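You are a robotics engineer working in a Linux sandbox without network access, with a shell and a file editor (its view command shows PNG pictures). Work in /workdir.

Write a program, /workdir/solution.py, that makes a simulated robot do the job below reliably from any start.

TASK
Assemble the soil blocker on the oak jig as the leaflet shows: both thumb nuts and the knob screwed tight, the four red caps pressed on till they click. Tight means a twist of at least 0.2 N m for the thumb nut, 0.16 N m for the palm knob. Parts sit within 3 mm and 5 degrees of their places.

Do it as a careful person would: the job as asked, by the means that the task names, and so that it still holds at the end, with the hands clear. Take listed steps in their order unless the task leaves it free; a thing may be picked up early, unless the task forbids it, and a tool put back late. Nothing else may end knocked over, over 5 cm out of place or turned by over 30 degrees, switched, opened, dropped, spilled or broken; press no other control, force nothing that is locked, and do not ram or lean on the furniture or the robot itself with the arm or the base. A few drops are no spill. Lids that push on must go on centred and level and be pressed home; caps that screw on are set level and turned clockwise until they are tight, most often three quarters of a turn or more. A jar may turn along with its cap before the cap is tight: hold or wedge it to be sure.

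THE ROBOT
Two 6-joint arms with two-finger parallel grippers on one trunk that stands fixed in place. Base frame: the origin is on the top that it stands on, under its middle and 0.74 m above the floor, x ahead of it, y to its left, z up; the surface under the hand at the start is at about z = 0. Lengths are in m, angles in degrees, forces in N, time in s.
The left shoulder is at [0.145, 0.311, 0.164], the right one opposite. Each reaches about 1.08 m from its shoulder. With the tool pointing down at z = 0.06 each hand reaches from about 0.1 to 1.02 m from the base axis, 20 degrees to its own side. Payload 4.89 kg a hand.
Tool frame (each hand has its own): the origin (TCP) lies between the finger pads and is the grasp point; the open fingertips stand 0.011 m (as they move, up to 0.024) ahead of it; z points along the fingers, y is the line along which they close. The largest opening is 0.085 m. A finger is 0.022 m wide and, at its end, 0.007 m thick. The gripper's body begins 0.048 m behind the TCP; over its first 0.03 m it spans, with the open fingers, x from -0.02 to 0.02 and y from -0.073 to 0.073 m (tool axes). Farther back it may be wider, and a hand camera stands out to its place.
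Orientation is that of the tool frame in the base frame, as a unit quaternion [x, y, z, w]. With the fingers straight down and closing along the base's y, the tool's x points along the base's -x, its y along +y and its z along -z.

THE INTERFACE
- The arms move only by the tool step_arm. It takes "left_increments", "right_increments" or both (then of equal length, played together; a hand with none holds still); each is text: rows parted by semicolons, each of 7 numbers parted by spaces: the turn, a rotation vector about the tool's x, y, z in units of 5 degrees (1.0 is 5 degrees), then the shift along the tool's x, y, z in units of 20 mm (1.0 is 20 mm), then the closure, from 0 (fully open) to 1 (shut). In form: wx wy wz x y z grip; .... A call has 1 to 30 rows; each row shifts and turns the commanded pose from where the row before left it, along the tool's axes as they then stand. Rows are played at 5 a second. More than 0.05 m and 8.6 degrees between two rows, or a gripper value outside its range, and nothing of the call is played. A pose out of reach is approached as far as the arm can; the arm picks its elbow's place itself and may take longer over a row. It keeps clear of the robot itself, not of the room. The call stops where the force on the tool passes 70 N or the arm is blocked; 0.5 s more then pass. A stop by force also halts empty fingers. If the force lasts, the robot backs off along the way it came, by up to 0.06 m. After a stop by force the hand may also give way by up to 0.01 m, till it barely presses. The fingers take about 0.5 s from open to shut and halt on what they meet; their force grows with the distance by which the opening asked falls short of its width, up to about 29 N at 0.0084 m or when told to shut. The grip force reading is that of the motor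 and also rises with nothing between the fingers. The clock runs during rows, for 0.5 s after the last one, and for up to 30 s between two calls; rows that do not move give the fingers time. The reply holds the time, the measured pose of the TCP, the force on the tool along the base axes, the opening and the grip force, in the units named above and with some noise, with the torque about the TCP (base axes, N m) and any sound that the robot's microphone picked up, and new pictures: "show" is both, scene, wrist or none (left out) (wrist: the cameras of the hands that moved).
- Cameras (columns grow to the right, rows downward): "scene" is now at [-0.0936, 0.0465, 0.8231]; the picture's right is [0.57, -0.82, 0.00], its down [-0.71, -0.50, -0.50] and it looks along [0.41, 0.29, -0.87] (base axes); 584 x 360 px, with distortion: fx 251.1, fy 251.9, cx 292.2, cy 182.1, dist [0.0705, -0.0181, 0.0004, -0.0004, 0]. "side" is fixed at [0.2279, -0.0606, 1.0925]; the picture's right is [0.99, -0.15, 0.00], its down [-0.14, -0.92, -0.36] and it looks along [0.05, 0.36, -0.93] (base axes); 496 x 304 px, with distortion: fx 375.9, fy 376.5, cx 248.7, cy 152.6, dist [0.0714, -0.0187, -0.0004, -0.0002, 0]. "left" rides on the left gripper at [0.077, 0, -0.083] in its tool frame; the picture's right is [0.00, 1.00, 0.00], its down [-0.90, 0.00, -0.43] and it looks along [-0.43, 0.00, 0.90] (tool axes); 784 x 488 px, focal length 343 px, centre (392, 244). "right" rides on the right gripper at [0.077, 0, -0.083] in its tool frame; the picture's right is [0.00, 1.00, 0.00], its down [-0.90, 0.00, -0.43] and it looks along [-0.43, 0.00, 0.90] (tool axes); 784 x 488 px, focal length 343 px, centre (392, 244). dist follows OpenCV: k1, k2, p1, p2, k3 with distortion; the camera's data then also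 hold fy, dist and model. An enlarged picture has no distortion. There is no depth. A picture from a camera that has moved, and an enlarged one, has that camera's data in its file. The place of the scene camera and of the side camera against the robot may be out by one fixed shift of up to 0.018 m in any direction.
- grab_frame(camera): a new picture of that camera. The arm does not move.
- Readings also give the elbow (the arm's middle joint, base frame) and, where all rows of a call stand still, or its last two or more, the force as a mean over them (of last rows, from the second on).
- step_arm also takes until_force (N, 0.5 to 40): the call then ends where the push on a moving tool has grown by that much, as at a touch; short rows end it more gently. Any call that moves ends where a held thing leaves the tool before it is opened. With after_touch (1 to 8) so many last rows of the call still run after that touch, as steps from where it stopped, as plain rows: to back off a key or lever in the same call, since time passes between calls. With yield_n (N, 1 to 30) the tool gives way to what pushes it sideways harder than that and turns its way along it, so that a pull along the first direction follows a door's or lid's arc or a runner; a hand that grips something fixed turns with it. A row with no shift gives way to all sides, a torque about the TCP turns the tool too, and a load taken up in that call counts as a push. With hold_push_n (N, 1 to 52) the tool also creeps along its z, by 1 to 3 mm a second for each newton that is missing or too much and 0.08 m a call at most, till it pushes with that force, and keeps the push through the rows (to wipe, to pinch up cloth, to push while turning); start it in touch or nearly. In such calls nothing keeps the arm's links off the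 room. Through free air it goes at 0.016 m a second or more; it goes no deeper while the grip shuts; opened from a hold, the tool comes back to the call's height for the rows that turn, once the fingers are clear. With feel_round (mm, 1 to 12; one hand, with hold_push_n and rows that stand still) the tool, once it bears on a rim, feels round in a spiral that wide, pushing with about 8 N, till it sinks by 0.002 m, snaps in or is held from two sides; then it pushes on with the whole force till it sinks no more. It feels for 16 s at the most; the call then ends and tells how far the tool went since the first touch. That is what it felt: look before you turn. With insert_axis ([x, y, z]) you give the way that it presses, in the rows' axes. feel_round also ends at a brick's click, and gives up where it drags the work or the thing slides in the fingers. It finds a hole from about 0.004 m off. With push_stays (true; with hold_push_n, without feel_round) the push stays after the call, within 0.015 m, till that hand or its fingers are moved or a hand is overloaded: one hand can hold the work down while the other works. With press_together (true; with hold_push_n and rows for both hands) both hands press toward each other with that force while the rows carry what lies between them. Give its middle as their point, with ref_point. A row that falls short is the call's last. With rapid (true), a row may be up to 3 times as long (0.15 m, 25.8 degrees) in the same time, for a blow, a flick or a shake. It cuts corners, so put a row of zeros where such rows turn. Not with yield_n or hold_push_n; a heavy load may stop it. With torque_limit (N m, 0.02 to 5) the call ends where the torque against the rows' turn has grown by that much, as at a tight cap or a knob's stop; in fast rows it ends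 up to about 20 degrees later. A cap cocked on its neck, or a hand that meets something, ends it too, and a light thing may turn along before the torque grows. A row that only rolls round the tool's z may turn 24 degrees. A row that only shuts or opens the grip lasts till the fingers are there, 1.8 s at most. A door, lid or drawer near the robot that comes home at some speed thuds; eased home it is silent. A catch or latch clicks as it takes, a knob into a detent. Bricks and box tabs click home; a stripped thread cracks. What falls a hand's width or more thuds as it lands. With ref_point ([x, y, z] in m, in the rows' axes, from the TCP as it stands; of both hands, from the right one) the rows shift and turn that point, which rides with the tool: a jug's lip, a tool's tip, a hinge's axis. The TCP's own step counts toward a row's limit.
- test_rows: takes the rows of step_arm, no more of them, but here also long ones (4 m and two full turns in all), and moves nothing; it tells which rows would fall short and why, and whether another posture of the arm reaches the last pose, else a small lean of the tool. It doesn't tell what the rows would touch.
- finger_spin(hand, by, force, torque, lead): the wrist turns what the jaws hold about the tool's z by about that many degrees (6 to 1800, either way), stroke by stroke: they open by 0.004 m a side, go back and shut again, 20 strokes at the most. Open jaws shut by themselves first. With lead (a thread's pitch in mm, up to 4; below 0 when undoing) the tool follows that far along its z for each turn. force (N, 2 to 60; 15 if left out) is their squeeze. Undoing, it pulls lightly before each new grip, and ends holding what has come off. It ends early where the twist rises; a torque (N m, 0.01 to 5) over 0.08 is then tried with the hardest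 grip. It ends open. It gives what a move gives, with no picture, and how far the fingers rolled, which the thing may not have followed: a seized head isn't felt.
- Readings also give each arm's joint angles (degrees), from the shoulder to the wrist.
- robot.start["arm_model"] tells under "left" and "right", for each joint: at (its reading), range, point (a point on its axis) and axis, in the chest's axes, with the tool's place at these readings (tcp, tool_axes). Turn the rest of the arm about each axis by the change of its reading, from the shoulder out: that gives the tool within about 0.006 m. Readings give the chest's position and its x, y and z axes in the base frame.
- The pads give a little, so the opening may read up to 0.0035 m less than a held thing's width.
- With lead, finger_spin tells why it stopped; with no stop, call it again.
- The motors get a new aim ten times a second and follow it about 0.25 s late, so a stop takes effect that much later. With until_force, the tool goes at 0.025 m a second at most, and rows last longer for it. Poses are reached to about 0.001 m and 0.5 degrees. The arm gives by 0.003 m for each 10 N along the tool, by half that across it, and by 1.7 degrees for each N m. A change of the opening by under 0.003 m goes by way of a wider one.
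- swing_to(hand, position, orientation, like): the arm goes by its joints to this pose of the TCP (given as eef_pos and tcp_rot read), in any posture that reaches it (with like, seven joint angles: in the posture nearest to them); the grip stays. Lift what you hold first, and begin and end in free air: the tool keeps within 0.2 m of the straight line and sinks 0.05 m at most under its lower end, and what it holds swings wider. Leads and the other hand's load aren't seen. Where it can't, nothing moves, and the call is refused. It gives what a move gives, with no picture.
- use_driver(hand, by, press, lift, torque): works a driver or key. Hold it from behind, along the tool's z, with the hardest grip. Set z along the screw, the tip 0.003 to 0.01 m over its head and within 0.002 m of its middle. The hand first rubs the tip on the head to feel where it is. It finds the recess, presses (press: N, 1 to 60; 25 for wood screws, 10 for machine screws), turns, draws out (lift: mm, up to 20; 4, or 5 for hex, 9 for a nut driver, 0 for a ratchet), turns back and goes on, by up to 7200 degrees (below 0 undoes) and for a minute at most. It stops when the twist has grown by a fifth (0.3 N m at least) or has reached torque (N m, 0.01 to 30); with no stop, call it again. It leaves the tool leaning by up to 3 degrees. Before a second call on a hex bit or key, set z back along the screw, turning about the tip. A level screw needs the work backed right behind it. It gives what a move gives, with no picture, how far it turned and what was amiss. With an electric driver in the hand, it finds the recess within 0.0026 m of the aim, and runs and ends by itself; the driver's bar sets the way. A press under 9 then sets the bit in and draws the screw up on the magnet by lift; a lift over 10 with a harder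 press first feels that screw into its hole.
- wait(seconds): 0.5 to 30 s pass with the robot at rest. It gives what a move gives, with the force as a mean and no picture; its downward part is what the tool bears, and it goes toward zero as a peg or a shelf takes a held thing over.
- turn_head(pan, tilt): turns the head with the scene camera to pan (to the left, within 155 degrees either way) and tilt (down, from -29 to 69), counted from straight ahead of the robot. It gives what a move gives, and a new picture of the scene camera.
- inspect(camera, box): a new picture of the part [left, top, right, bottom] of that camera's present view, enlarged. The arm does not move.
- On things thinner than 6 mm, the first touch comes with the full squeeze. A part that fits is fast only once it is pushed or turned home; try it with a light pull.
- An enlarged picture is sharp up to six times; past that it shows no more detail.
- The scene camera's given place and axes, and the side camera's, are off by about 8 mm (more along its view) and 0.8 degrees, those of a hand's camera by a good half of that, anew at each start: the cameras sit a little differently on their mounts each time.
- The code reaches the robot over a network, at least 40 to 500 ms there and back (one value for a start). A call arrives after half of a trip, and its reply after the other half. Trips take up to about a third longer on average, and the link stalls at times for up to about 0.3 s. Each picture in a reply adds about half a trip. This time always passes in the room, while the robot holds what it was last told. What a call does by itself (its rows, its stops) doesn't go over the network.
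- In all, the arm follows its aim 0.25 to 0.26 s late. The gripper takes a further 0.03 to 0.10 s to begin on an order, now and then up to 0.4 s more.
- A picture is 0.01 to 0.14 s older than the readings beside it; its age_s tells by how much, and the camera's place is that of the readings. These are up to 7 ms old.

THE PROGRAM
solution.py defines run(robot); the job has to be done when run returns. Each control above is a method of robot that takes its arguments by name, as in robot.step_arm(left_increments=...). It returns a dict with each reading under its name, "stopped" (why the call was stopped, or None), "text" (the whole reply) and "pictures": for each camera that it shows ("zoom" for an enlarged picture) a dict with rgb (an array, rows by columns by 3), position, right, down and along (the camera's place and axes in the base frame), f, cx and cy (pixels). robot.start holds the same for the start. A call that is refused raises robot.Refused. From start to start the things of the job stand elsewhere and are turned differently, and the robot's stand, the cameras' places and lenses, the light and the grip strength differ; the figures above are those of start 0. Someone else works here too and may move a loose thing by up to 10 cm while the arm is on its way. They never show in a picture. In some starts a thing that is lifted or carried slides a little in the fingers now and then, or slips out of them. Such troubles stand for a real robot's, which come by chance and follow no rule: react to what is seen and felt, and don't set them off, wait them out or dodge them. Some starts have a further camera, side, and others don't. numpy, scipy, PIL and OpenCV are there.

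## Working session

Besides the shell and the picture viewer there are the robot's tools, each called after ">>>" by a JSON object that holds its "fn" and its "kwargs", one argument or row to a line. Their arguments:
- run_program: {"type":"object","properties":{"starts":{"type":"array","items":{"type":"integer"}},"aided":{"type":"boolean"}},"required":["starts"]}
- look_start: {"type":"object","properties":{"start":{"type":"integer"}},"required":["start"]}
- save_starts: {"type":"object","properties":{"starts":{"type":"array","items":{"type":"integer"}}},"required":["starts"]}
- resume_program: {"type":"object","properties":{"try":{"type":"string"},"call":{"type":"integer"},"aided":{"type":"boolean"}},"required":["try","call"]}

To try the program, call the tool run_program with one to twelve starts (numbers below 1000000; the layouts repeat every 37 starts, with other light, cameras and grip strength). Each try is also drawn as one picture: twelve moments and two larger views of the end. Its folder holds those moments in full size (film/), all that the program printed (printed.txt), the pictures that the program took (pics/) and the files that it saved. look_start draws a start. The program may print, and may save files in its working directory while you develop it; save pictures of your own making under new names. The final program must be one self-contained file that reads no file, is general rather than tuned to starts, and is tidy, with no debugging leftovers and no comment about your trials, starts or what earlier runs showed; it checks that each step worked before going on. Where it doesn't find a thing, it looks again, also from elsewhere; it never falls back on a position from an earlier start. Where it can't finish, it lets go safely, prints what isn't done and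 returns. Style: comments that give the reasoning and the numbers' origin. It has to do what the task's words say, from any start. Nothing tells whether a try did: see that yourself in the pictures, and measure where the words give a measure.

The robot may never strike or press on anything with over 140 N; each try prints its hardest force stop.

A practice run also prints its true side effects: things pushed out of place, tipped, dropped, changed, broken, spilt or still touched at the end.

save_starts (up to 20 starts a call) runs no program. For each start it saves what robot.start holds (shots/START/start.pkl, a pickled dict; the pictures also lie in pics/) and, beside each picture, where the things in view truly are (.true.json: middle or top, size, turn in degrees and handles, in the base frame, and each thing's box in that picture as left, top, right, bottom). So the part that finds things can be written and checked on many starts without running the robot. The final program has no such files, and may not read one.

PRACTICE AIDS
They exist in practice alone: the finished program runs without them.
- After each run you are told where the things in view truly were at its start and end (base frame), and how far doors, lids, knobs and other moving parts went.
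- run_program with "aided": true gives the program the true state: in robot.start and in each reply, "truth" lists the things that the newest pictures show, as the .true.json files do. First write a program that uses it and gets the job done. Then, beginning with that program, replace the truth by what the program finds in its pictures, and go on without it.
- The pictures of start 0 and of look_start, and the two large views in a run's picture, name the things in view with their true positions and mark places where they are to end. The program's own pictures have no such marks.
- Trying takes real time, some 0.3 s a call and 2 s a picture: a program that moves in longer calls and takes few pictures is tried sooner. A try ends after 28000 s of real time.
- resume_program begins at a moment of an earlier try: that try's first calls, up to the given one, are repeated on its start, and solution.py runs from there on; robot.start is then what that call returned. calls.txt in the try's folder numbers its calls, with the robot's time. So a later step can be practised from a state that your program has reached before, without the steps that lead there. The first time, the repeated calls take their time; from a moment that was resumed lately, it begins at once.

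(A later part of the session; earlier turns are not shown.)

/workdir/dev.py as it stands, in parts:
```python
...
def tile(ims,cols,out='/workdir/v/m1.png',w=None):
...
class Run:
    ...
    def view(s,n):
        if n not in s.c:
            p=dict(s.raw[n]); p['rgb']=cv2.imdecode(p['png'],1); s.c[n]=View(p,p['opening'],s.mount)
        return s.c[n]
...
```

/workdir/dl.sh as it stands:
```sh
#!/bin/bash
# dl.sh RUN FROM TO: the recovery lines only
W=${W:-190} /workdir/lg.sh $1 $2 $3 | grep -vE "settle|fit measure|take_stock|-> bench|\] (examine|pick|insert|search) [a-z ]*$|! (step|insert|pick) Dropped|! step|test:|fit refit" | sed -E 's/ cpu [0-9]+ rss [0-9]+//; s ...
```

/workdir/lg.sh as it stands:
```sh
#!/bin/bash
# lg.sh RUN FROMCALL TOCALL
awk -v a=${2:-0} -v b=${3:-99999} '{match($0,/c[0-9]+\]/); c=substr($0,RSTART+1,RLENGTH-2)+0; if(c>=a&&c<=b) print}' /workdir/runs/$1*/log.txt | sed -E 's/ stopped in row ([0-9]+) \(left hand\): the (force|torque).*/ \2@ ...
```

>>> {"fn": "run_program", "kwargs": {
  "starts": [0,1,2,3,15,16,17,18],
  "aided": true
}}

```text
start 0: the program ran to its end; ended at 2265 s after 1276 calls; force stops 1, the hardest at 73 N; side effects: none; picture: runs/038_start0/film.png
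truly, at the start (base frame, m): four-cell mould middle [0.494, 0.533, 0.053], turned -89.0 degrees; guide bar middle [0.354, 0.464, 0.019], turned -85.0 degrees; press bar middle [0.414, 0.468, 0.025], turned -85.0 degrees; ejector middle [0.529, 0.319, 0.077], turned -100.0 degrees; spring middle [0.328, 0.198, 0.041], turned 81.0 degrees; ejector middle [0.608, 0.305, 0.077], turned -100.0 degrees; spring middle [0.318, 0.135, 0.041], turned 81.0 degrees; ejector middle [0.515, 0.24, 0.077], turned -100.0 degrees; spring middle [0.384, 0.189, 0.041], turned 81.0 degrees; ejector middle [0.594, 0.226, 0.077], turned -100.0 degrees; spring middle [0.374, 0.126, 0.041], turned 81.0 degrees; push cap middle [0.215, 0.216, 0.016], turned 81.0 degrees; push cap middle [0.205, 0.152, 0.016], turned 81.0 degrees; push cap middle [0.271, 0.207, 0.016], turned 81.0 degrees; push cap middle [0.261, 0.143, 0.016], turned 81.0 degrees; thumb nut middle [0.159, 0.224, 0.015], turned 81.0 degrees
truly, at the end (base frame, m): four-cell mould middle [0.263, 0.471, 0.073], turned -90.0 degrees; guide bar middle [0.263, 0.471, 0.11], turned -90.0 degrees; press bar middle [0.262, 0.471, 0.191], turned -91.0 degrees; ejector middle [0.262, 0.497, 0.129], turned -180.0 degrees; spring middle [0.261, 0.497, 0.148], turned 30.0 degrees; ejector middle [0.262, 0.394, 0.129], turned -180.0 degrees; spring middle [0.265, 0.548, 0.148], turned -109.0 degrees; ejector middle [0.264, 0.547, 0.129], turned -91.0 degrees; spring middle [0.262, 0.446, 0.148], turned -162.0 degrees; ejector middle [0.262, 0.445, 0.129], turned -180.0 degrees; spring middle [0.262, 0.394, 0.148], turned 59.0 degrees; push cap middle [0.262, 0.445, 0.199], turned 102.0 degrees; push cap middle [0.264, 0.547,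 0.199], turned 80.0 degrees; push cap middle [0.115, 0.468, 0.009], turned -166.0 degrees; push cap middle [0.262, 0.497, 0.199], turned 51.0 degrees; thumb nut middle [0.263, 0.351, 0.128], turned 69.0 degrees
ejector 1: it slipped from the fingers
thumb nut 1: it slipped from the fingers
thumb nut 1: the hand did not get to its goal (stopped in row 14 (left hand): the force on the tool passed its limit at 73 N (the readings are from after the stop); the commanded pose is now the measured one)
spring 1: it slipped from the fingers
spring 3: it slipped from the fingers
cap 3: it slipped from the fingers
cap 4: it slipped from the fingers
cap 4: it has slid in the fingers
cap 4: it slipped from the fingers
gave up cap 3
knob 1: it slipped from the fingers
knob 1: it slipped from the fingers

start 1: the program ran to its end; ended at 1351 s after 713 calls; force stops 0; side effects: none; picture: runs/038_start1/film.png
truly, at the start (base frame, m): four-cell mould middle [0.511, 0.509, 0.053], turned -95.0 degrees; guide bar middle [0.371, 0.505, 0.019], turned -88.0 degrees; press bar middle [0.431, 0.507, 0.025], turned -88.0 degrees; ejector middle [0.469, 0.303, 0.077], turned -85.0 degrees; spring middle [0.33, 0.191, 0.041], turned 89.0 degrees; ejector middle [0.548, 0.311, 0.077], turned -85.0 degrees; spring middle [0.329, 0.127, 0.041], turned 89.0 degrees; ejector middle [0.476, 0.223, 0.077], turned -85.0 degrees; spring middle [0.387, 0.19, 0.041], turned 89.0 degrees; ejector middle [0.556, 0.231, 0.077], turned -85.0 degrees; spring middle [0.386, 0.126, 0.041], turned 89.0 degrees; push cap middle [0.216, 0.192, 0.016], turned 89.0 degrees; push cap middle [0.215, 0.128, 0.016], turned 89.0 degrees; push cap middle [0.273, 0.192, 0.016], turned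 89.0 degrees; push cap middle [0.272, 0.128, 0.016], turned 89.0 degrees; thumb nut middle [0.159, 0.193, 0.015], turned 89.0 degrees
truly, at the end (base frame, m): four-cell mould middle [0.263, 0.47, 0.073], turned -91.0 degrees; guide bar middle [0.521, 0.573, 0.005], turned 130.0 degrees; press bar middle [0.43, 0.507, 0.025], turned -87.0 degrees; ejector middle [0.263, 0.546, 0.129], turned -90.0 degrees; spring middle [0.33, 0.191, 0.041], turned 89.0 degrees; ejector middle [0.262, 0.444, 0.129], turned 179.0 degrees; spring middle [0.329, 0.127, 0.041], turned 89.0 degrees; ejector middle [0.264, 0.495, 0.129], turned -91.0 degrees; spring middle [0.387, 0.19, 0.041], turned 89.0 degrees; ejector middle [0.262, 0.392, 0.129], turned 179.0 degrees; spring middle [0.386, 0.126, 0.041], turned 89.0 degrees; push cap middle [0.216, 0.192, 0.016], turned 89.0 degrees; push cap middle [0.215, 0.128, 0.016], turned 89.0 degrees; push cap middle [0.273, 0.192, 0.016], turned 89.0 degrees; push cap middle [0.272, 0.128, 0.016], turned 89.0 degrees; thumb nut middle [0.159, 0.193, 0.015], turned 89.0 degrees
ejector 1: it slipped from the fingers
ejector 3: it slipped from the fingers
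ejector 4: it slipped from the fingers
guide bar 1: it does not go onto its seat
guide bar 1: it does not go onto its seat
guide bar 1: it does not go onto its seat
guide bar 1: it does not go onto its seat
gave up guide bar 0
not done: 1 x guide bar
not done: 2 x thumb nut
not done: 4 x spring
not done: 1 x press bar
not done: 4 x cap
not done: 1 x knob

start 2: the program ran to its end; ended at 3339 s after 2087 calls; force stops 0; side effects: none; picture: runs/038_start2/film.png
truly, at the start (base frame, m): four-cell mould middle [0.515, 0.513, 0.053], turned -95.0 degrees; guide bar middle [0.37, 0.515, 0.019], turned -96.0 degrees; press bar middle [0.43, 0.508, 0.025], turned -96.0 degrees; ejector middle [0.492, 0.311, 0.077], turned -90.0 degrees; spring middle [0.334, 0.176, 0.041], turned 71.0 degrees; ejector middle [0.572, 0.31, 0.077], turned -90.0 degrees; spring middle [0.313, 0.116, 0.041], turned 71.0 degrees; ejector middle [0.491, 0.231, 0.077], turned -90.0 degrees; spring middle [0.387, 0.157, 0.041], turned 71.0 degrees; ejector middle [0.571, 0.23, 0.077], turned -90.0 degrees; spring middle [0.367, 0.097, 0.041], turned 71.0 degrees; push cap middle [0.226, 0.213, 0.016], turned 71.0 degrees; push cap middle [0.205, 0.153, 0.016], turned 71.0 degrees; push cap middle [0.28, 0.195, 0.016], turned 71.0 degrees; push cap middle [0.259, 0.134, 0.016], turned 71.0 degrees; thumb nut middle [0.172, 0.232, 0.015], turned 71.0 degrees
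truly, at the end (base frame, m): 
ejector 1: it slipped from the fingers
guide bar 1: it slipped from the fingers
thumb nut 1: it slipped from the fingers
thumb nut 2: it slipped from the fingers
spring 1: it slipped from the fingers
cap 1: it slipped from the fingers
cap 1: it does not go onto its seat
cap 1: it does not go onto its seat
cap 1: it does not go onto its seat
gave up cap 0
cap 2: it slipped from the fingers
cap 3: it slipped from the fingers
cap 3: it does not go onto its seat
cap 3: it does not go onto its seat
cap 3: it does not go onto its seat
gave up cap 2
cap 4: it does not go onto its seat
cap 4: it does not go onto its seat
cap 4: it does not go onto its seat
cap 4: it does not go onto its seat
gave up cap 3
knob 1: it slipped from the fingers

start 3: the program ran to its end; ended at 1299 s after 607 calls; force stops 0; side effects: none; picture: runs/038_start3/film.png
truly, at the start (base frame, m): four-cell mould middle [0.53, 0.526, 0.053], turned -106.0 degrees; guide bar middle [0.365, 0.478, 0.019], turned -88.0 degrees; press bar middle [0.425, 0.48, 0.025], turned -88.0 degrees; ejector middle [0.469, 0.312, 0.077], turned -94.0 degrees; spring middle [0.308, 0.233, 0.041], turned 100.0 degrees; ejector middle [0.549, 0.306, 0.077], turned -94.0 degrees; spring middle [0.319, 0.17, 0.041], turned 100.0 degrees; ejector middle [0.463, 0.232, 0.077], turned -94.0 degrees; spring middle [0.364, 0.242, 0.041], turned 100.0 degrees; ejector middle [0.543, 0.226, 0.077], turned -94.0 degrees; spring middle [0.375, 0.179, 0.041], turned 100.0 degrees; push cap middle [0.196, 0.213, 0.016], turned 100.0 degrees; push cap middle [0.207, 0.15, 0.016], turned 100.0 degrees; push cap middle [0.252, 0.223, 0.016], turned 100.0 degrees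; push cap middle [0.263, 0.16, 0.016], turned 100.0 degrees; thumb nut middle [0.139, 0.204, 0.015], turned 100.0 degrees
truly, at the end (base frame, m): four-cell mould middle [0.262, 0.47, 0.073], turned -90.0 degrees; guide bar middle [0.375, 0.473, 0.015], turned -75.0 degrees; press bar middle [0.53, 0.525, 0.011], turned 74.0 degrees; ejector middle [0.262, 0.548, 0.129], turned -91.0 degrees; spring middle [0.308, 0.233, 0.041], turned 100.0 degrees; ejector middle [0.262, 0.496, 0.129], turned -91.0 degrees; spring middle [0.319, 0.17, 0.041], turned 100.0 degrees; ejector middle [0.262, 0.445, 0.129], turned -91.0 degrees; spring middle [0.364, 0.242, 0.041], turned 100.0 degrees; ejector middle [0.261, 0.394, 0.129], turned -91.0 degrees; spring middle [0.375, 0.179, 0.041], turned 100.0 degrees; push cap middle [0.196, 0.213, 0.016], turned 100.0 degrees; push cap middle [0.207, 0.15, 0.016], turned 100.0 degrees; push cap middle [0.252, 0.223, 0.016], turned 100.0 degrees; push cap middle [0.263, 0.16, 0.016], turned 100.0 degrees; thumb nut middle [0.139, 0.204, 0.015], turned 100.0 degrees
ejector 1: it slipped from the fingers
ejector 4: it slipped from the fingers
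guide bar 1: it slipped from the fingers
guide bar 1: it does not go onto its seat
guide bar 1: it does not go onto its seat
guide bar 1: it does not go onto its seat
gave up guide bar 0
not done: 1 x guide bar
not done: 2 x thumb nut
not done: 4 x spring
not done: 1 x press bar
not done: 4 x cap
not done: 1 x knob

start 15: the program ran to its end; ended at 758 s after 434 calls; force stops 0; side effects: none; picture: runs/038_start15/film.png
truly, at the start (base frame, m): four-cell mould middle [0.499, 0.528, 0.053], turned -90.0 degrees; guide bar middle [0.362, 0.502, 0.019], turned -88.0 degrees; press bar middle [0.422, 0.504, 0.025], turned -88.0 degrees; ejector middle [0.486, 0.317, 0.077], turned -96.0 degrees; spring middle [0.3, 0.176, 0.041], turned 71.0 degrees; ejector middle [0.566, 0.308, 0.077], turned -96.0 degrees; spring middle [0.279, 0.116, 0.041], turned 71.0 degrees; ejector middle [0.478, 0.237, 0.077], turned -96.0 degrees; spring middle [0.354, 0.158, 0.041], turned 71.0 degrees; ejector middle [0.557, 0.229, 0.077], turned -96.0 degrees; spring middle [0.333, 0.097, 0.041], turned 71.0 degrees; push cap middle [0.192, 0.214, 0.016], turned 71.0 degrees; push cap middle [0.171, 0.153, 0.016], turned 71.0 degrees; push cap middle [0.246, 0.195, 0.016], turned 71.0 degrees; push cap middle [0.225, 0.134, 0.016], turned 71.0 degrees; thumb nut middle [0.138, 0.232, 0.015], turned 71.0 degrees
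truly, at the end (base frame, m): four-cell mould middle [0.262, 0.471, 0.073], turned -90.0 degrees; guide bar middle [0.362, 0.502, 0.019], turned -88.0 degrees; press bar middle [0.422, 0.504, 0.025], turned -88.0 degrees; ejector middle [0.193, 0.548, 0.054], turned -90.0 degrees; spring middle [0.3, 0.176, 0.041], turned 71.0 degrees; ejector middle [0.566, 0.308, 0.077], turned -96.0 degrees; spring middle [0.279, 0.116, 0.041], turned 71.0 degrees; ejector middle [0.478, 0.237, 0.077], turned -96.0 degrees; spring middle [0.354, 0.158, 0.041], turned 71.0 degrees; ejector middle [0.221, 0.549, 0.119], turned -175.0 degrees; spring middle [0.333, 0.097, 0.041], turned 71.0 degrees; push cap middle [0.192, 0.214, 0.016], turned 71.0 degrees; push cap middle [0.171, 0.153, 0.016], turned 71.0 degrees; push cap middle [0.246, 0.195, 0.016], turned 71.0 degrees; push cap middle [0.225, 0.134, 0.016], turned 71.0 degrees; thumb nut middle [0.138, 0.232, 0.015], turned 71.0 degrees
ejector 1: it slipped from the fingers
ejector 1: it does not go onto its seat
ejector 1: it does not go onto its seat
ejector 1: it does not go onto its seat
stopped: there is no clear way for the arm
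not done: 4 x ejector
not done: 1 x guide bar
not done: 2 x thumb nut
not done: 4 x spring
not done: 1 x press bar
not done: 4 x cap
not done: 1 x knob

start 16: the program ran to its end; ended at 3003 s after 2022 calls; force stops 0; side effects: none; picture: runs/038_start16/film.png
truly, at the start (base frame, m): four-cell mould middle [0.54, 0.528, 0.053], turned -74.0 degrees; guide bar middle [0.362, 0.482, 0.019], turned -92.0 degrees; press bar middle [0.422, 0.479, 0.025], turned -92.0 degrees; ejector middle [0.51, 0.317, 0.077], turned -88.0 degrees; spring middle [0.344, 0.269, 0.041], turned 93.0 degrees; ejector middle [0.59, 0.32, 0.077], turned -88.0 degrees; spring middle [0.348, 0.206, 0.041], turned 93.0 degrees; ejector middle [0.513, 0.237, 0.077], turned -88.0 degrees; spring middle [0.401, 0.273, 0.041], turned 93.0 degrees; ejector middle [0.593, 0.24, 0.077], turned -88.0 degrees; spring middle [0.405, 0.209, 0.041], turned 93.0 degrees; push cap middle [0.23, 0.263, 0.016], turned 93.0 degrees; push cap middle [0.234, 0.199, 0.016], turned 93.0 degrees; push cap middle [0.287, 0.266, 0.016], turned 93.0 degrees; push cap middle [0.291, 0.202, 0.016], turned 93.0 degrees; thumb nut middle [0.173, 0.26, 0.015], turned 93.0 degrees
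truly, at the end (base frame, m): four-cell mould middle [0.262, 0.47, 0.073], turned -90.0 degrees; guide bar middle [0.262, 0.471, 0.11], turned -90.0 degrees; press bar middle [0.263, 0.469, 0.191], turned -90.0 degrees; ejector middle [0.262, 0.496, 0.129], turned -90.0 degrees; spring middle [0.262, 0.394, 0.148], turned 73.0 degrees; ejector middle [0.262, 0.444, 0.129], turned -90.0 degrees; spring middle [0.263, 0.496, 0.148], turned 24.0 degrees; ejector middle [0.263, 0.546, 0.129], turned -90.0 degrees; spring middle [0.262, 0.445, 0.148], turned 94.0 degrees; ejector middle [0.262, 0.393, 0.129], turned -180.0 degrees; spring middle [0.262, 0.546, 0.148], turned 114.0 degrees; push cap middle [0.23, 0.262, 0.016], turned 93.0 degrees; push cap middle [0.572, 0.477, 0.008], turned 22.0 degrees; push cap middle [0.287, 0.265, 0.016], turned 93.0 degrees; push cap middle [0.263, 0.546, 0.199], turned 93.0 degrees; thumb nut middle [0.262, 0.35, 0.128], turned 102.0 degrees
thumb nut 2: it slipped from the fingers
cap 2: it slipped from the fingers
cap 2: it does not go onto its seat
cap 2: it does not go onto its seat
cap 2: it does not go onto its seat
gave up cap 1
cap 3: it does not go onto its seat
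cap 3: it does not go onto its seat
cap 3: it does not go onto its seat
cap 3: it does not go onto its seat
gave up cap 2
cap 4: it does not go onto its seat
cap 4: it does not go onto its seat
cap 4: it does not go onto its seat
cap 4: it slipped from the fingers
gave up cap 3
knob 1: it slipped from the fingers

start 17: the program ran to its end; ended at 593 s after 320 calls; force stops 0; side effects: none; picture: runs/038_start17/film.png
truly, at the start (base frame, m): four-cell mould middle [0.518, 0.522, 0.053], turned -99.0 degrees; guide bar middle [0.349, 0.528, 0.019], turned -89.0 degrees; press bar middle [0.409, 0.529, 0.025], turned -89.0 degrees; ejector middle [0.491, 0.318, 0.077], turned -94.0 degrees; spring middle [0.329, 0.24, 0.041], turned 95.0 degrees; ejector middle [0.571, 0.312, 0.077], turned -94.0 degrees; spring middle [0.335, 0.176, 0.041], turned 95.0 degrees; ejector middle [0.485, 0.238, 0.077], turned -94.0 degrees; spring middle [0.386, 0.245, 0.041], turned 95.0 degrees; ejector middle [0.565, 0.232, 0.077], turned -94.0 degrees; spring middle [0.391, 0.181, 0.041], turned 95.0 degrees; push cap middle [0.215, 0.23, 0.016], turned 95.0 degrees; push cap middle [0.221, 0.166, 0.016], turned 95.0 degrees; push cap middle [0.272, 0.235, 0.016], turned 95.0 degrees; push cap middle [0.278, 0.171, 0.016], turned 95.0 degrees; thumb nut middle [0.159, 0.225, 0.015], turned 95.0 degrees
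truly, at the end (base frame, m): four-cell mould middle [0.263, 0.47, 0.073], turned -90.0 degrees; guide bar middle [0.32, 0.529, 0.019], turned -90.0 degrees; press bar middle [0.409, 0.529, 0.025], turned -89.0 degrees; ejector middle [0.264, 0.548, 0.129], turned -90.0 degrees; spring middle [0.329, 0.24, 0.041], turned 95.0 degrees; ejector middle [0.263, 0.497, 0.129], turned 180.0 degrees; spring middle [0.335, 0.176, 0.041], turned 95.0 degrees; ejector middle [0.263, 0.446, 0.129], turned -90.0 degrees; spring middle [0.386, 0.245, 0.041], turned 95.0 degrees; ejector middle [0.263, 0.394, 0.129], turned -3.0 degrees; spring middle [0.391, 0.181, 0.041], turned 95.0 degrees; push cap middle [0.215, 0.23, 0.016], turned 95.0 degrees; push cap middle [0.221, 0.166, 0.016], turned 95.0 degrees; push cap middle [0.272, 0.235, 0.016], turned 95.0 degrees; push cap middle [0.278, 0.171, 0.016], turned 95.0 degrees; thumb nut middle [0.159, 0.225, 0.015], turned 95.0 degrees
ejector 4: it slipped from the fingers
guide bar 1: the fingers did not get round it
guide bar 1: it lies where the hand cannot take it
guide bar 1: it lies where the hand cannot take it
guide bar 1: it lies where the hand cannot take it
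gave up guide bar 0
not done: 1 x guide bar
not done: 2 x thumb nut
not done: 4 x spring
not done: 1 x press bar
not done: 4 x cap
not done: 1 x knob

start 18: the program ran to its end; ended at 2142 s after 1542 calls; force stops 0; side effects: none; picture: runs/038_start18/film.png
truly, at the start (base frame, m): four-cell mould middle [0.527, 0.534, 0.053], turned -87.0 degrees; guide bar middle [0.366, 0.467, 0.019], turned -88.0 degrees; press bar middle [0.425, 0.469, 0.025], turned -88.0 degrees; ejector middle [0.443, 0.321, 0.077], turned -92.0 degrees; spring middle [0.408, 0.143, 0.041], turned 87.0 degrees; ejector middle [0.523, 0.319, 0.077], turned -92.0 degrees; spring middle [0.404, 0.079, 0.041], turned 87.0 degrees; ejector middle [0.441, 0.241, 0.077], turned -92.0 degrees; spring middle [0.465, 0.14, 0.041], turned 87.0 degrees; ejector middle [0.521, 0.239, 0.077], turned -92.0 degrees; spring middle [0.461, 0.076, 0.041], turned 87.0 degrees; push cap middle [0.351, 0.146, 0.016], turned 87.0 degrees; push cap middle [0.347, 0.083, 0.016], turned 87.0 degrees; thumb nut middle [0.237, 0.153, 0.015], turned 87.0 degrees; thumb nut middle [0.233, 0.089, 0.015], turned 87.0 degrees; palm knob middle [0.137, 0.101, 0.023], turned 109.0 degrees
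truly, at the end (base frame, m): four-cell mould middle [0.264, 0.471, 0.073], turned -90.0 degrees; guide bar middle [0.263, 0.471, 0.11], turned -91.0 degrees; press bar middle [0.263, 0.47, 0.191], turned -91.0 degrees; ejector middle [0.263, 0.547, 0.129], turned -90.0 degrees; spring middle [0.261, 0.395, 0.148], turned 68.0 degrees; ejector middle [0.264, 0.496, 0.129], turned -90.0 degrees; spring middle [0.264, 0.546, 0.148], turned 96.0 degrees; ejector middle [0.264, 0.446, 0.129], turned -90.0 degrees; spring middle [0.264, 0.446, 0.148], turned 86.0 degrees; ejector middle [0.262, 0.395, 0.129], turned -90.0 degrees; spring middle [0.263, 0.496, 0.148], turned 31.0 degrees; push cap middle [0.294, 0.149, 0.016], turned 86.0 degrees; push cap middle [0.29, 0.085, 0.016], turned 86.0 degrees; push cap middle [0.262, 0.394, 0.199], turned 84.0 degrees; push cap middle [0.264, 0.446, 0.199], turned -58.0 degrees; thumb nut middle [0.263, 0.351, 0.128], turned 76.0 degrees
spring 4: it slipped from the fingers
cap 1: it slipped from the fingers
cap 1: it does not go onto its seat
cap 1: it does not go onto its seat
cap 1: it does not go onto its seat
gave up cap 0
cap 2: it does not go onto its seat
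cap 2: it does not go onto its seat
cap 2: it does not go onto its seat
cap 2: it does not go onto its seat
gave up cap 1
cap 3: it slipped from the fingers
knob 1: it slipped from the fingers
```

```bash
cd /workdir; grep -n "step guide bar" runs/038_start1/log.txt | head -2; W=200 ./lg.sh 038_start1 0 9999 | awk '/step guide bar/{f=1} f' | head -50
```

```text
131:[   634 c298] step guide bar 0
178:[   788 c389] step guide bar 0
[ 634 c298] step guide bar 0
[ 634 c299] fit measure mould v70 q0.79 [263.2 468.8 20.6] y-90.6 t0.0 d[-0.1 -0.1 -0.4] true [263. 470. 73.] foot 20 y-91.0 t0
[ 634 c301] grip [92.3 0. -0. ] (0, 0, 0, 0.0045) open 0.034 cpu 225 rss 303
[ 644 c304] fit close_in guide bar v71 q0.69 [372.9 502.4 15.1] y92.9 t0.1 d[ 1.2 -1.7 0. ] true [372. 513. 19.] foot 14 y-87.0 t0
[ 644 c306] grip [92.9 -0. 0.1] (0, 0, 0, 0.0045) open 0.034 cpu 227 rss 303
[ 649 c309] fit close_in guide bar v72 q0.69 [373. 502.4 15.1] y92.9 t0.1 d[ 0.1 -0. 0. ] true [372. 513. 19.] foot 14 y-87.0 t0
[ 649 c309] pick guide bar
[ 658 c314] fit refit guide bar v73 q0.66 [372.9 502.2 45.4] y93.0 t0.2 d[-0. -0.9 0.3] true [371. 513. 49.] foot 43 y-87.0 t0
[ 658 c314] held True slid [-0.9 -0. -0. ] turn [-0. -0.4 0.1]
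[ 658 c314] -> True tool [92.9 0. 0.1] kind (0, 0, 0, 0.0045) w 0.0241
[ 658 c314] insert guide bar
[ 664 c317] fit refit guide bar v74 q0.66 [263. 470. 223.2] y89.6 t1.0 d[-0.1 1.2 -0.4] true [262. 479. 227.] foot 221 y-91.0 t1
[ 664 c317] held True slid [ 1.2 -0. 0. ] turn [0. 0.5 0.2]
[ 675 c324] step: [262.2 415.1 226.8] [-0.5, -0.8, -0.6] 0.0241 force@3
[ 676 c326] fit refit guide bar v75 q0.70 [263.3 469.1 210.4] y89.5 t0.1 d[-0.1 1.8 -0.2] true [263. 477. 214.] foot 209 y-91.0 t0
[ 676 c326] held True slid [ 1.8 0. -0. ] turn [-0. 0.2 0.1]
[ 684 c330] step: [262.7 415.9 227. ] [-0.3, 0.8, 1.0] 0.0241 force@3
[ 685 c332] fit refit guide bar v76 q0.67 [262.9 467.1 209.4] y89.5 t0.3 d[-0.1 0.8 -0.5] true [262. 477. 213.] foot 208 y-91.0 t0
[ 685 c332] held True slid [ 0.8 0. -0. ] turn [0. 0.6 0.1]
[ 690 c335] step: [262.8 416.6 226.8] [-0.5, -0.4, 0.8] 0.0241 force@3
[ 692 c337] fit refit guide bar v77 q0.69 [264.2 469.6 209.6] y89.6 t0.5 d[-0.1 1.2 -1. ] true [264. 479. 213.] foot 208 y-91.0 t0
[ 692 c337] held True slid [ 1.2 -0. 0. ] turn [0. 1.1 0.2]
[ 696 c339] step: [261. 415.2 226.8] [0.0, 0.2, -0.1] 0.0241 force@3
[ 697 c341] fit refit guide bar v78 q0.71 [261.9 468.4 210.3] y89.5 t0.6 d[-0.1 1.5 -1.4] true [261. 477. 214.] foot 209 y-91.0 t0
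[ 697 c341] held True slid [ 1.4 -0. 0. ] turn [0. 1.6 0.2]
[ 702 c343] step: [262. 416.1 226.9] [0.6, 0.3, 0.5] 0.0241 force@3
[ 703 c345] fit refit guide bar v79 q0.66 [262.8 468.3 209.8] y89.4 t0.4 d[-0.1 0.5 -0.9] true [263. 478. 213.] foot 208 y-91.0 t0
[ 703 c345] held True slid [ 0.5 0. -0. ] turn [-0. 1. 0.1]
[ 708 c347] step: [261.6 415. 226.7] [-0.4, 0.4, 0.0] 0.0241 force@3
[ 709 c349] fit refit guide bar v80 q0.72 [262.9 468.2 209.7] y89.5 t0.4 d[-0.1 1.4 -1.2] true [262. 477. 213.] foot 208 y-91.0 t0
[ 709 c349] held True slid [ 1.4 -0. 0. ] turn [0. 1.4 0.1]
[ 713 c351] step: [263.8 416.6 226.8] [-0.6, 0.3, 0.2] 0.0241 force@3
[ 715 c353] fit refit guide bar v81 q0.70 [265.1 469.1 210.2] y89.4 t0.4 d[-0.1 0.2 -1. ] true [265. 479. 213.] foot 208 y-91.0 t0
[ 715 c353] held True slid [ 0.2 0. -0. ] turn [-0. 1. 0.]
[ 724 c359] step: [260. 414.7 226.8] [-0.5, -0.6, 0.3] 0.0241 force@3
[ 725 c361] fit refit guide bar v82 q0.72 [262.3 467.6 209.5] y89.3 t0.2 d[-0. 0.9 -1.1] true [262. 477. 213.] foot 208 y-91.0 t0
[ 725 c361] held True slid [ 0.9 -0. -0. ] turn [0. 1.3 0.1]
[ 730 c363] step: [264.3 414.3 226.8] [0.3, 0.3, -0.2] 0.0241 force@3
[ 731 c365] fit refit guide bar v83 q0.67 [265.1 468.1 210.7] y89.3 t0.8 d[-0. 1.6 -0.3] true [264. 477. 213.] foot 208 y-91.0 t0
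[ 731 c365] held True slid [ 1.6 0. -0. ] turn [-0. 0.3 0. ]
[ 736 c367] step: [260.7 417.6 226.6] [0.7, -0.3, 0.7] 0.0241 force@3
[ 737 c368] ! insert Setback('it does not go onto its seat')
[ 737 c368] ! step Setback('it does not go onto its seat')
[ 737 c368] set_down guide bar
[ 749 c371] step: [482.1 620.5 26.4] [-0.1, 0.5, -0.9] 0.0241 force@18
[ 752 c373] examine guide bar
[ 788 c389] -> True v88 q0.57 mid [516.7 579.8 5.5] t0.1 true [522. 573. 5.] foot 0 y130.0 t0
[ 788 c389] step guide bar 0
[ 795 c392] fit measure mould v89 q0.84 [263.3 469.1 20.6] y-90.6 t0.0 d[ 0.1 0.3 -0.4] true [263. 470. 73.] foot 20 y-91.0 t0
[ 795 c394] grip [-49.7 -0.2 -0.1] (0, 0, 0, 0.0045) open 0.034 cpu 252 rss 303
```

```bash
cd /workdir && W=200 ./lg.sh 038_start16 0 9999 | awk '/step cap 2/{f=1} f' | head -42
```

```text
[ 1521 c997] step cap 2
[ 1528 c1000] fit measure rod v155 q0.93 [262.1 443.9 59.1] y0.4 t0.0 d[-0.1 0.1 0. ] true [262. 444. 129.] foot 58 y-90.0 t0
[ 1528 c1012] grip [ 0. -0. 24.5] (0, 25, 0, 0.0045) open 0.030 cpu 272 rss 303
[ 1549 c1015] fit close_in cap v156 q0.00 [541.4 527.6 4.1] y-1.1 t0.0 d[0. 0. 0.] true [508. 439. 8.] foot 0 y-22.0 t180
[ 1549 c1015] search cap
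[ 1575 c1027] take_stock 
[ 1575 c1027] -> bench 1.0 jig [262.8 469.9 1. ] y90.0 t0.0 mould:0 ejector:0 guide bar:0 thumb nut:0 spring:0 press bar:0 cap:2 knob:1
[ 1575 c1027] examine cap
[ 1596 c1036] -> True v163 q1.00 lump 220 [507.5 439.2 13.5] mid [508.1 439.3 11.8] t0.0 true [508. 439. 8.] foot 0 y-22.0 t180
[ 1596 c1036] -> ['[508.1 439.3 4.3] y-1.1 t0.0', '[230.2 262.7 9. ] y0.5 t0.0', '[287. 266. 9.1] y0.2 t0.0']
[ 1596 c1050] grip [ 0. -0. 25.] (0, 25, 0, 0.0045) open 0.030 cpu 290 rss 303
[ 1618 c1053] fit close_in cap v164 q1.00 [508.3 439.2 4.3] y-1.1 t0.0 d[ 0.1 -0.1 0. ] true [508. 439. 8.] foot 0 y-22.0 t180
[ 1618 c1053] pick cap
[ 1628 c1059] fit refit cap v165 q0.80 [509.5 438.5 34.9] y0.4 t0.1 d[-0.3 -0.2 -0. ] true [510. 438. 38.] foot 30 y-22.0 t180
[ 1628 c1059] held True slid [-0.3 -0.2 -0. ] turn [ 0. -0. 0.2]
[ 1628 c1059] -> True tool [ 0. -0. 25.] kind (0, 25, 0, 0.0045) w 0.0148
[ 1628 c1059] insert cap
[ 1634 c1063] fit refit cap v166 q0.84 [262.3 444.3 224.6] y29.8 t0.2 d[-0.2 -0.3 -0. ] true [262. 444. 228.] foot 220 y8.0 t180
[ 1634 c1063] held True slid [-0.3 -0.2 -0. ] turn [0. 0. 0.2]
[ 1650 c1075] step: [264.9 443.9 233.4] [0.0, 0.4, 0.9] 0.0148 force@2
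[ 1652 c1077] fit refit cap v167 q0.86 [263.1 442.8 209.9] y29.9 t0.2 d[-0.2 -0.3 0. ] true [263. 443. 213.] foot 206 y8.0 t180
[ 1652 c1077] held True slid [-0.3 -0.2 -0. ] turn [0. 0. 0.2]
[ 1660 c1083] step: [264. 444.7 233.4] [0.8, 0.7, 2.2] 0.0148 force@2
[ 1661 c1085] fit refit cap v168 q0.86 [262.5 443.6 209.9] y29.8 t0.2 d[-0.2 -0.3 -0. ] true [263. 444. 213.] foot 206 y8.0 t180
[ 1661 c1085] held True slid [-0.3 -0.2 -0. ] turn [0. 0. 0.1]
[ 1666 c1089] step: [265.1 445.4 233.5] [-0.8, -0.4, 1.4] 0.0148 force@2
[ 1667 c1091] fit refit cap v169 q0.86 [264.4 444.4 209.7] y29.8 t0.2 d[-0.2 -0.3 0. ] true [264. 445. 213.] foot 205 y8.0 t180
[ 1667 c1091] held True slid [-0.3 -0.2 0. ] turn [0. 0. 0.1]
[ 1673 c1095] step: [262.9 445. 233.5] [-0.2, 0.6, 2.0] 0.0148 force@2
[ 1674 c1097] fit refit cap v170 q0.86 [261.5 443.3 209.3] y29.8 t0.2 d[-0.2 -0.3 -0. ] true [261. 443. 213.] foot 205 y8.0 t180
[ 1674 c1097] held True slid [-0.3 -0.2 -0. ] turn [0. 0. 0.1]
[ 1681 c1102] step: [263.8 446.3 233.4] [0.7, -0.3, 1.1] 0.0148 force@2
[ 1682 c1104] fit refit cap v171 q0.86 [262.1 445.4 209.7] y29.8 t0.2 d[-0.2 -0.3 0. ] true [262. 445. 213.] foot 205 y8.0 t180
[ 1682 c1104] held True slid [-0.3 -0.2 -0. ] turn [0. 0. 0.1]
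[ 1689 c1109] step: [264.1 444.4 233.6] [-0.3, 1.2, 1.8] 0.0148 force@2
[ 1690 c1111] fit refit cap v172 q0.85 [262.4 443.1 209.7] y29.8 t0.2 d[-0.2 -0.3 0. ] true [262. 443. 213.] foot 205 y8.0 t180
[ 1690 c1111] held True slid [-0.3 -0.2 -0. ] turn [0. 0. 0.2]
[ 1700 c1118] step: [265.8 446.8 233.7] [0.5, 0.0, 1.4] 0.0148 force@2
[ 1701 c1120] fit refit cap v173 q0.85 [263.2 445.1 210.3] y29.8 t0.2 d[-0.2 -0.3 0. ] true [263. 445. 213.] foot 206 y8.0 t180
[ 1701 c1120] held True slid [-0.3 -0.2 0. ] turn [0. 0. 0.1]
[ 1713 c1129] step: [262.7 443.7 233.5] [0.7, 0.3, 1.5] 0.0148 force@2
[ 1714 c1131] fit refit cap v174 q0.85 [260.3 442. 210.3] y29.8 t0.2 d[-0.2 -0.3 0. ] true [260. 442. 213.] foot 206 y8.0 t180
```

```bash
cd /workdir && for s in 0 2 16 18; do echo == $s; W=175 ./dl.sh 038_start$s 0 9999 | awk '/step cap 0/{f=1} f' | grep -E "HARNESS|-> (True|False) v|! step|Setback|set_down" | head -24; done
```

```text
== 0
[c865] HARNESS DROP ('cap', 2) travel 15 26 from [347.2 416.8 91.9]
[c892] -> True v169 q1.00 mid [348.6 381.7 7.9] t0.0 true [349. 382. 8.] foot 0 y121.0 t0
[c952] HARNESS DROP ('cap', 3) travel 4 21 from [328.8 276.6 55.5]
[c978] -> True v184 q0.95 mid [288.5 240.2 11.5] t0.0 true [289. 241. 8.] foot 0 y177.0 t180
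[c1049] ! insert Setback('it has slid in the fingers')
[c1049] set_down cap
[c1051] ! set_down Dropped()
[c1069] -> False v200 q0.95 lump 596 [ 66.1 483.2 38. ] 
[c1078] -> False v203 q0.01 lump 42 [523.5 321.6 19.4] mid [522.9 325. 20.8] t90.0 true [262. 445. 199.] foot 191 y102.0 t0
[c1082] -> False v204 q0.00 mid [117. 531.3 126.6] t90.0 true [115. 468. 9.] foot -4 y-166.0 t135
[c1091] -> False v207 q0.00 mid [254.1 516.9 105.1] t90.0 true [262. 497. 199.] foot 191 y51.0 t0
[c1119] -> False v216 q0.00 lump 502 [ 70.7 478.6 43.6] 
[c1150] -> False v226 q0.00 lump 80 [240.6 660.7 25.9] mid [240.6 660.7 8. ] t0.0 true [264. 547. 199.] foot 191 y80.0 t0
[c1151] -> False v226 q0.00 lump 574 [ 67. 482.3 39.3] 
[c1151] HARNESS GIVES UP cap 3
[c1195] -> True v236 q0.72 lump 1787 [168.6 32.4 22.5] mid [167.4 35.5 19.1] t71.0 
[c1224] HARNESS DROP ('knob', 0) travel 24 39 from [348.2 351.8 73.6]
[c1250] -> True v247 q0.71 lump 1808 [382.5 317.8 20.9] mid [380.1 316.1 19. ] t71.0 
== 2
[c639] HARNESS DROP ('cap', 0) travel 6 30 from [322. 257.4 56.1]
[c665] -> True v147 q0.59 mid [318.5 296. 10.6] t0.0 true [319. 296. 8.] foot -3 y-1.0 t88
[c759] ! insert Setback('it does not go onto its seat')
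[c759] set_down cap
[c773] -> True v162 q0.52 mid [515.3 513.9 10.4] t0.0 true [516. 514. 8.] foot -3 y-1.0 t88
[c871] ! insert Setback('it does not go onto its seat')
[c871] set_down cap
[c885] -> True v178 q0.58 mid [513.6 514.6 10. ] t0.0 true [514. 515. 8.] foot -3 y-1.0 t88
[c959] ! insert Setback('it does not go onto its seat')
[c959] set_down cap
[c973] -> True v194 q0.58 mid [515.1 515.1 10.3] t0.0 true [516. 515. 8.] foot -3 y-1.0 t88
[c973] HARNESS GIVES UP cap 0
[c1003] HARNESS DROP ('cap', 1) travel 7 17 from [357.4 499.2 122.8]
[c1030] -> False v205 q0.01 lump 245 [323.4 247. 43. ] mid [323. 244.7 44.7] t90.0 true [280. 195. 16.] foot 8 y71.0 t0
[c1039] -> True v208 q0.93 lump 248 [351.5 524. 15. ] mid [351.7 524.8 8.2] t90.0 true [352. 524. 8.] foot -3 y-133.0 t88
[c1096] HARNESS DROP ('cap', 2) travel 1 24 from [292.2 216.7 56.5]
[c1122] -> True v223 q1.00 lump 182 [210.4 185.4 18. ] mid [210.2 185.5 19.6] t0.0 true [211. 185. 16.] foot 8 y140.0 t180
[c1227] ! insert Setback('it does not go onto its seat')
[c1227] set_down cap
[c1241] -> True v238 q0.99 mid [515. 514.9 11.5] t0.0 true [516. 514. 8.] foot 0 y97.0 t179
[c1361] ! insert Setback('it does not go onto its seat')
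[c1361] set_down cap
[c1375] -> True v254 q1.00 mid [515.6 513.7 11.5] t0.0 true [516. 513. 8.] foot 0 y98.0 t180
[c1486] ! insert Setback('it does not go onto its seat')
== 16
[c501] HARNESS DROP ('cap', 1) travel 0 27 from [240.7 204.1 57.5]
[c527] -> True v102 q0.83 mid [201.4 227.2 19.8] t39.6 true [203. 226. 17.] foot 4 y2.0 t135
[c574] -> True v107 q0.86 mid [201.2 227.7 20.3] t45.0 true [203. 227. 17.] foot 4 y0.0 t135
[c750] ! insert Setback('it does not go onto its seat')
[c750] set_down cap
[c764] -> True v122 q1.00 mid [540.9 528.3 11.5] t0.0 true [541. 529. 8.] foot 0 y-25.0 t180
[c867] ! insert Setback('it does not go onto its seat')
[c867] set_down cap
[c881] -> True v138 q1.00 mid [542.9 528.8 11.7] t0.0 true [543. 529. 8.] foot 0 y-23.0 t180
[c983] ! insert Setback('it does not go onto its seat')
[c983] set_down cap
[c997] -> True v154 q1.00 mid [541.3 527.6 11.6] t0.0 true [542. 528. 8.] foot 0 y-22.0 t180
[c997] HARNESS GIVES UP cap 1
[c1036] -> True v163 q1.00 lump 220 [507.5 439.2 13.5] mid [508.1 439.3 11.8] t0.0 true [508. 439. 8.] foot 0 y-22.0 t180
[c1155] ! insert Setback('it does not go onto its seat')
[c1155] set_down cap
[c1169] -> True v178 q1.00 mid [539.9 528.4 11.4] t0.0 true [540. 529. 8.] foot 0 y-22.0 t180
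[c1287] ! insert Setback('it does not go onto its seat')
[c1287] set_down cap
[c1301] -> True v194 q1.00 mid [539.9 528.2 11.5] t0.0 true [540. 528. 8.] foot 0 y-22.0 t180
[c1419] ! insert Setback('it does not go onto its seat')
[c1419] set_down cap
[c1433] -> True v210 q1.00 mid [539.6 528.2 11.8] t0.0 true [540. 528. 8.] foot 0 y-22.0 t180
[c1550] ! insert Setback('it does not go onto its seat')
== 18
[c461] HARNESS DROP ('cap', 0) travel 15 31 from [346.7 399.4 56.5]
[c489] -> True v98 q0.55 mid [323.3 359.5 9.5] t0.0 true [324. 360. 8.] foot -3 y-165.0 t88
[c600] ! insert Setback('it does not go onto its seat')
[c600] set_down cap
[c614] -> True v113 q0.58 mid [526.4 535.3 11.4] t21.3 true [527. 535. 8.] foot -3 y141.0 t88
[c737] ! insert Setback('it does not go onto its seat')
[c737] set_down cap
[c750] -> True v129 q0.53 mid [528.3 533.4 10.8] t0.0 true [528. 535. 8.] foot -3 y90.0 t88
[c838] ! insert Setback('it does not go onto its seat')
[c838] set_down cap
[c852] -> True v145 q0.55 mid [527.7 533.1 10.9] t0.0 true [527. 534. 8.] foot -3 y91.0 t88
[c852] HARNESS GIVES UP cap 0
[c936] ! insert Setback('it does not go onto its seat')
[c936] set_down cap
[c950] -> True v161 q0.50 mid [527.9 531.5 10.6] t0.0 true [527. 533. 8.] foot -3 y91.0 t88
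[c1084] ! insert Setback('it does not go onto its seat')
[c1084] set_down cap
[c1098] -> True v177 q0.56 mid [525.9 532.9 10.5] t0.0 true [525. 534. 8.] foot -3 y92.0 t88
[c1209] ! insert Setback('it does not go onto its seat')
[c1209] set_down cap
[c1223] -> True v193 q0.54 mid [526.6 533.4 10.2] t0.0 true [526. 535. 8.] foot -3 y92.0 t88
[c1328] ! insert Setback('it does not go onto its seat')
[c1328] set_down cap
[c1342] -> True v209 q0.53 mid [527.5 531.2 10.3] t0.0 true [527. 532. 8.] foot -3 y91.0 t88
```

```bash
cd /workdir && python -c "
from dev import *
R=Run('038_start16'); tile([R.view(n).rgb for n in (161,162,163,164,165,166)],3,w=520)"
```

```text
(no output)
```

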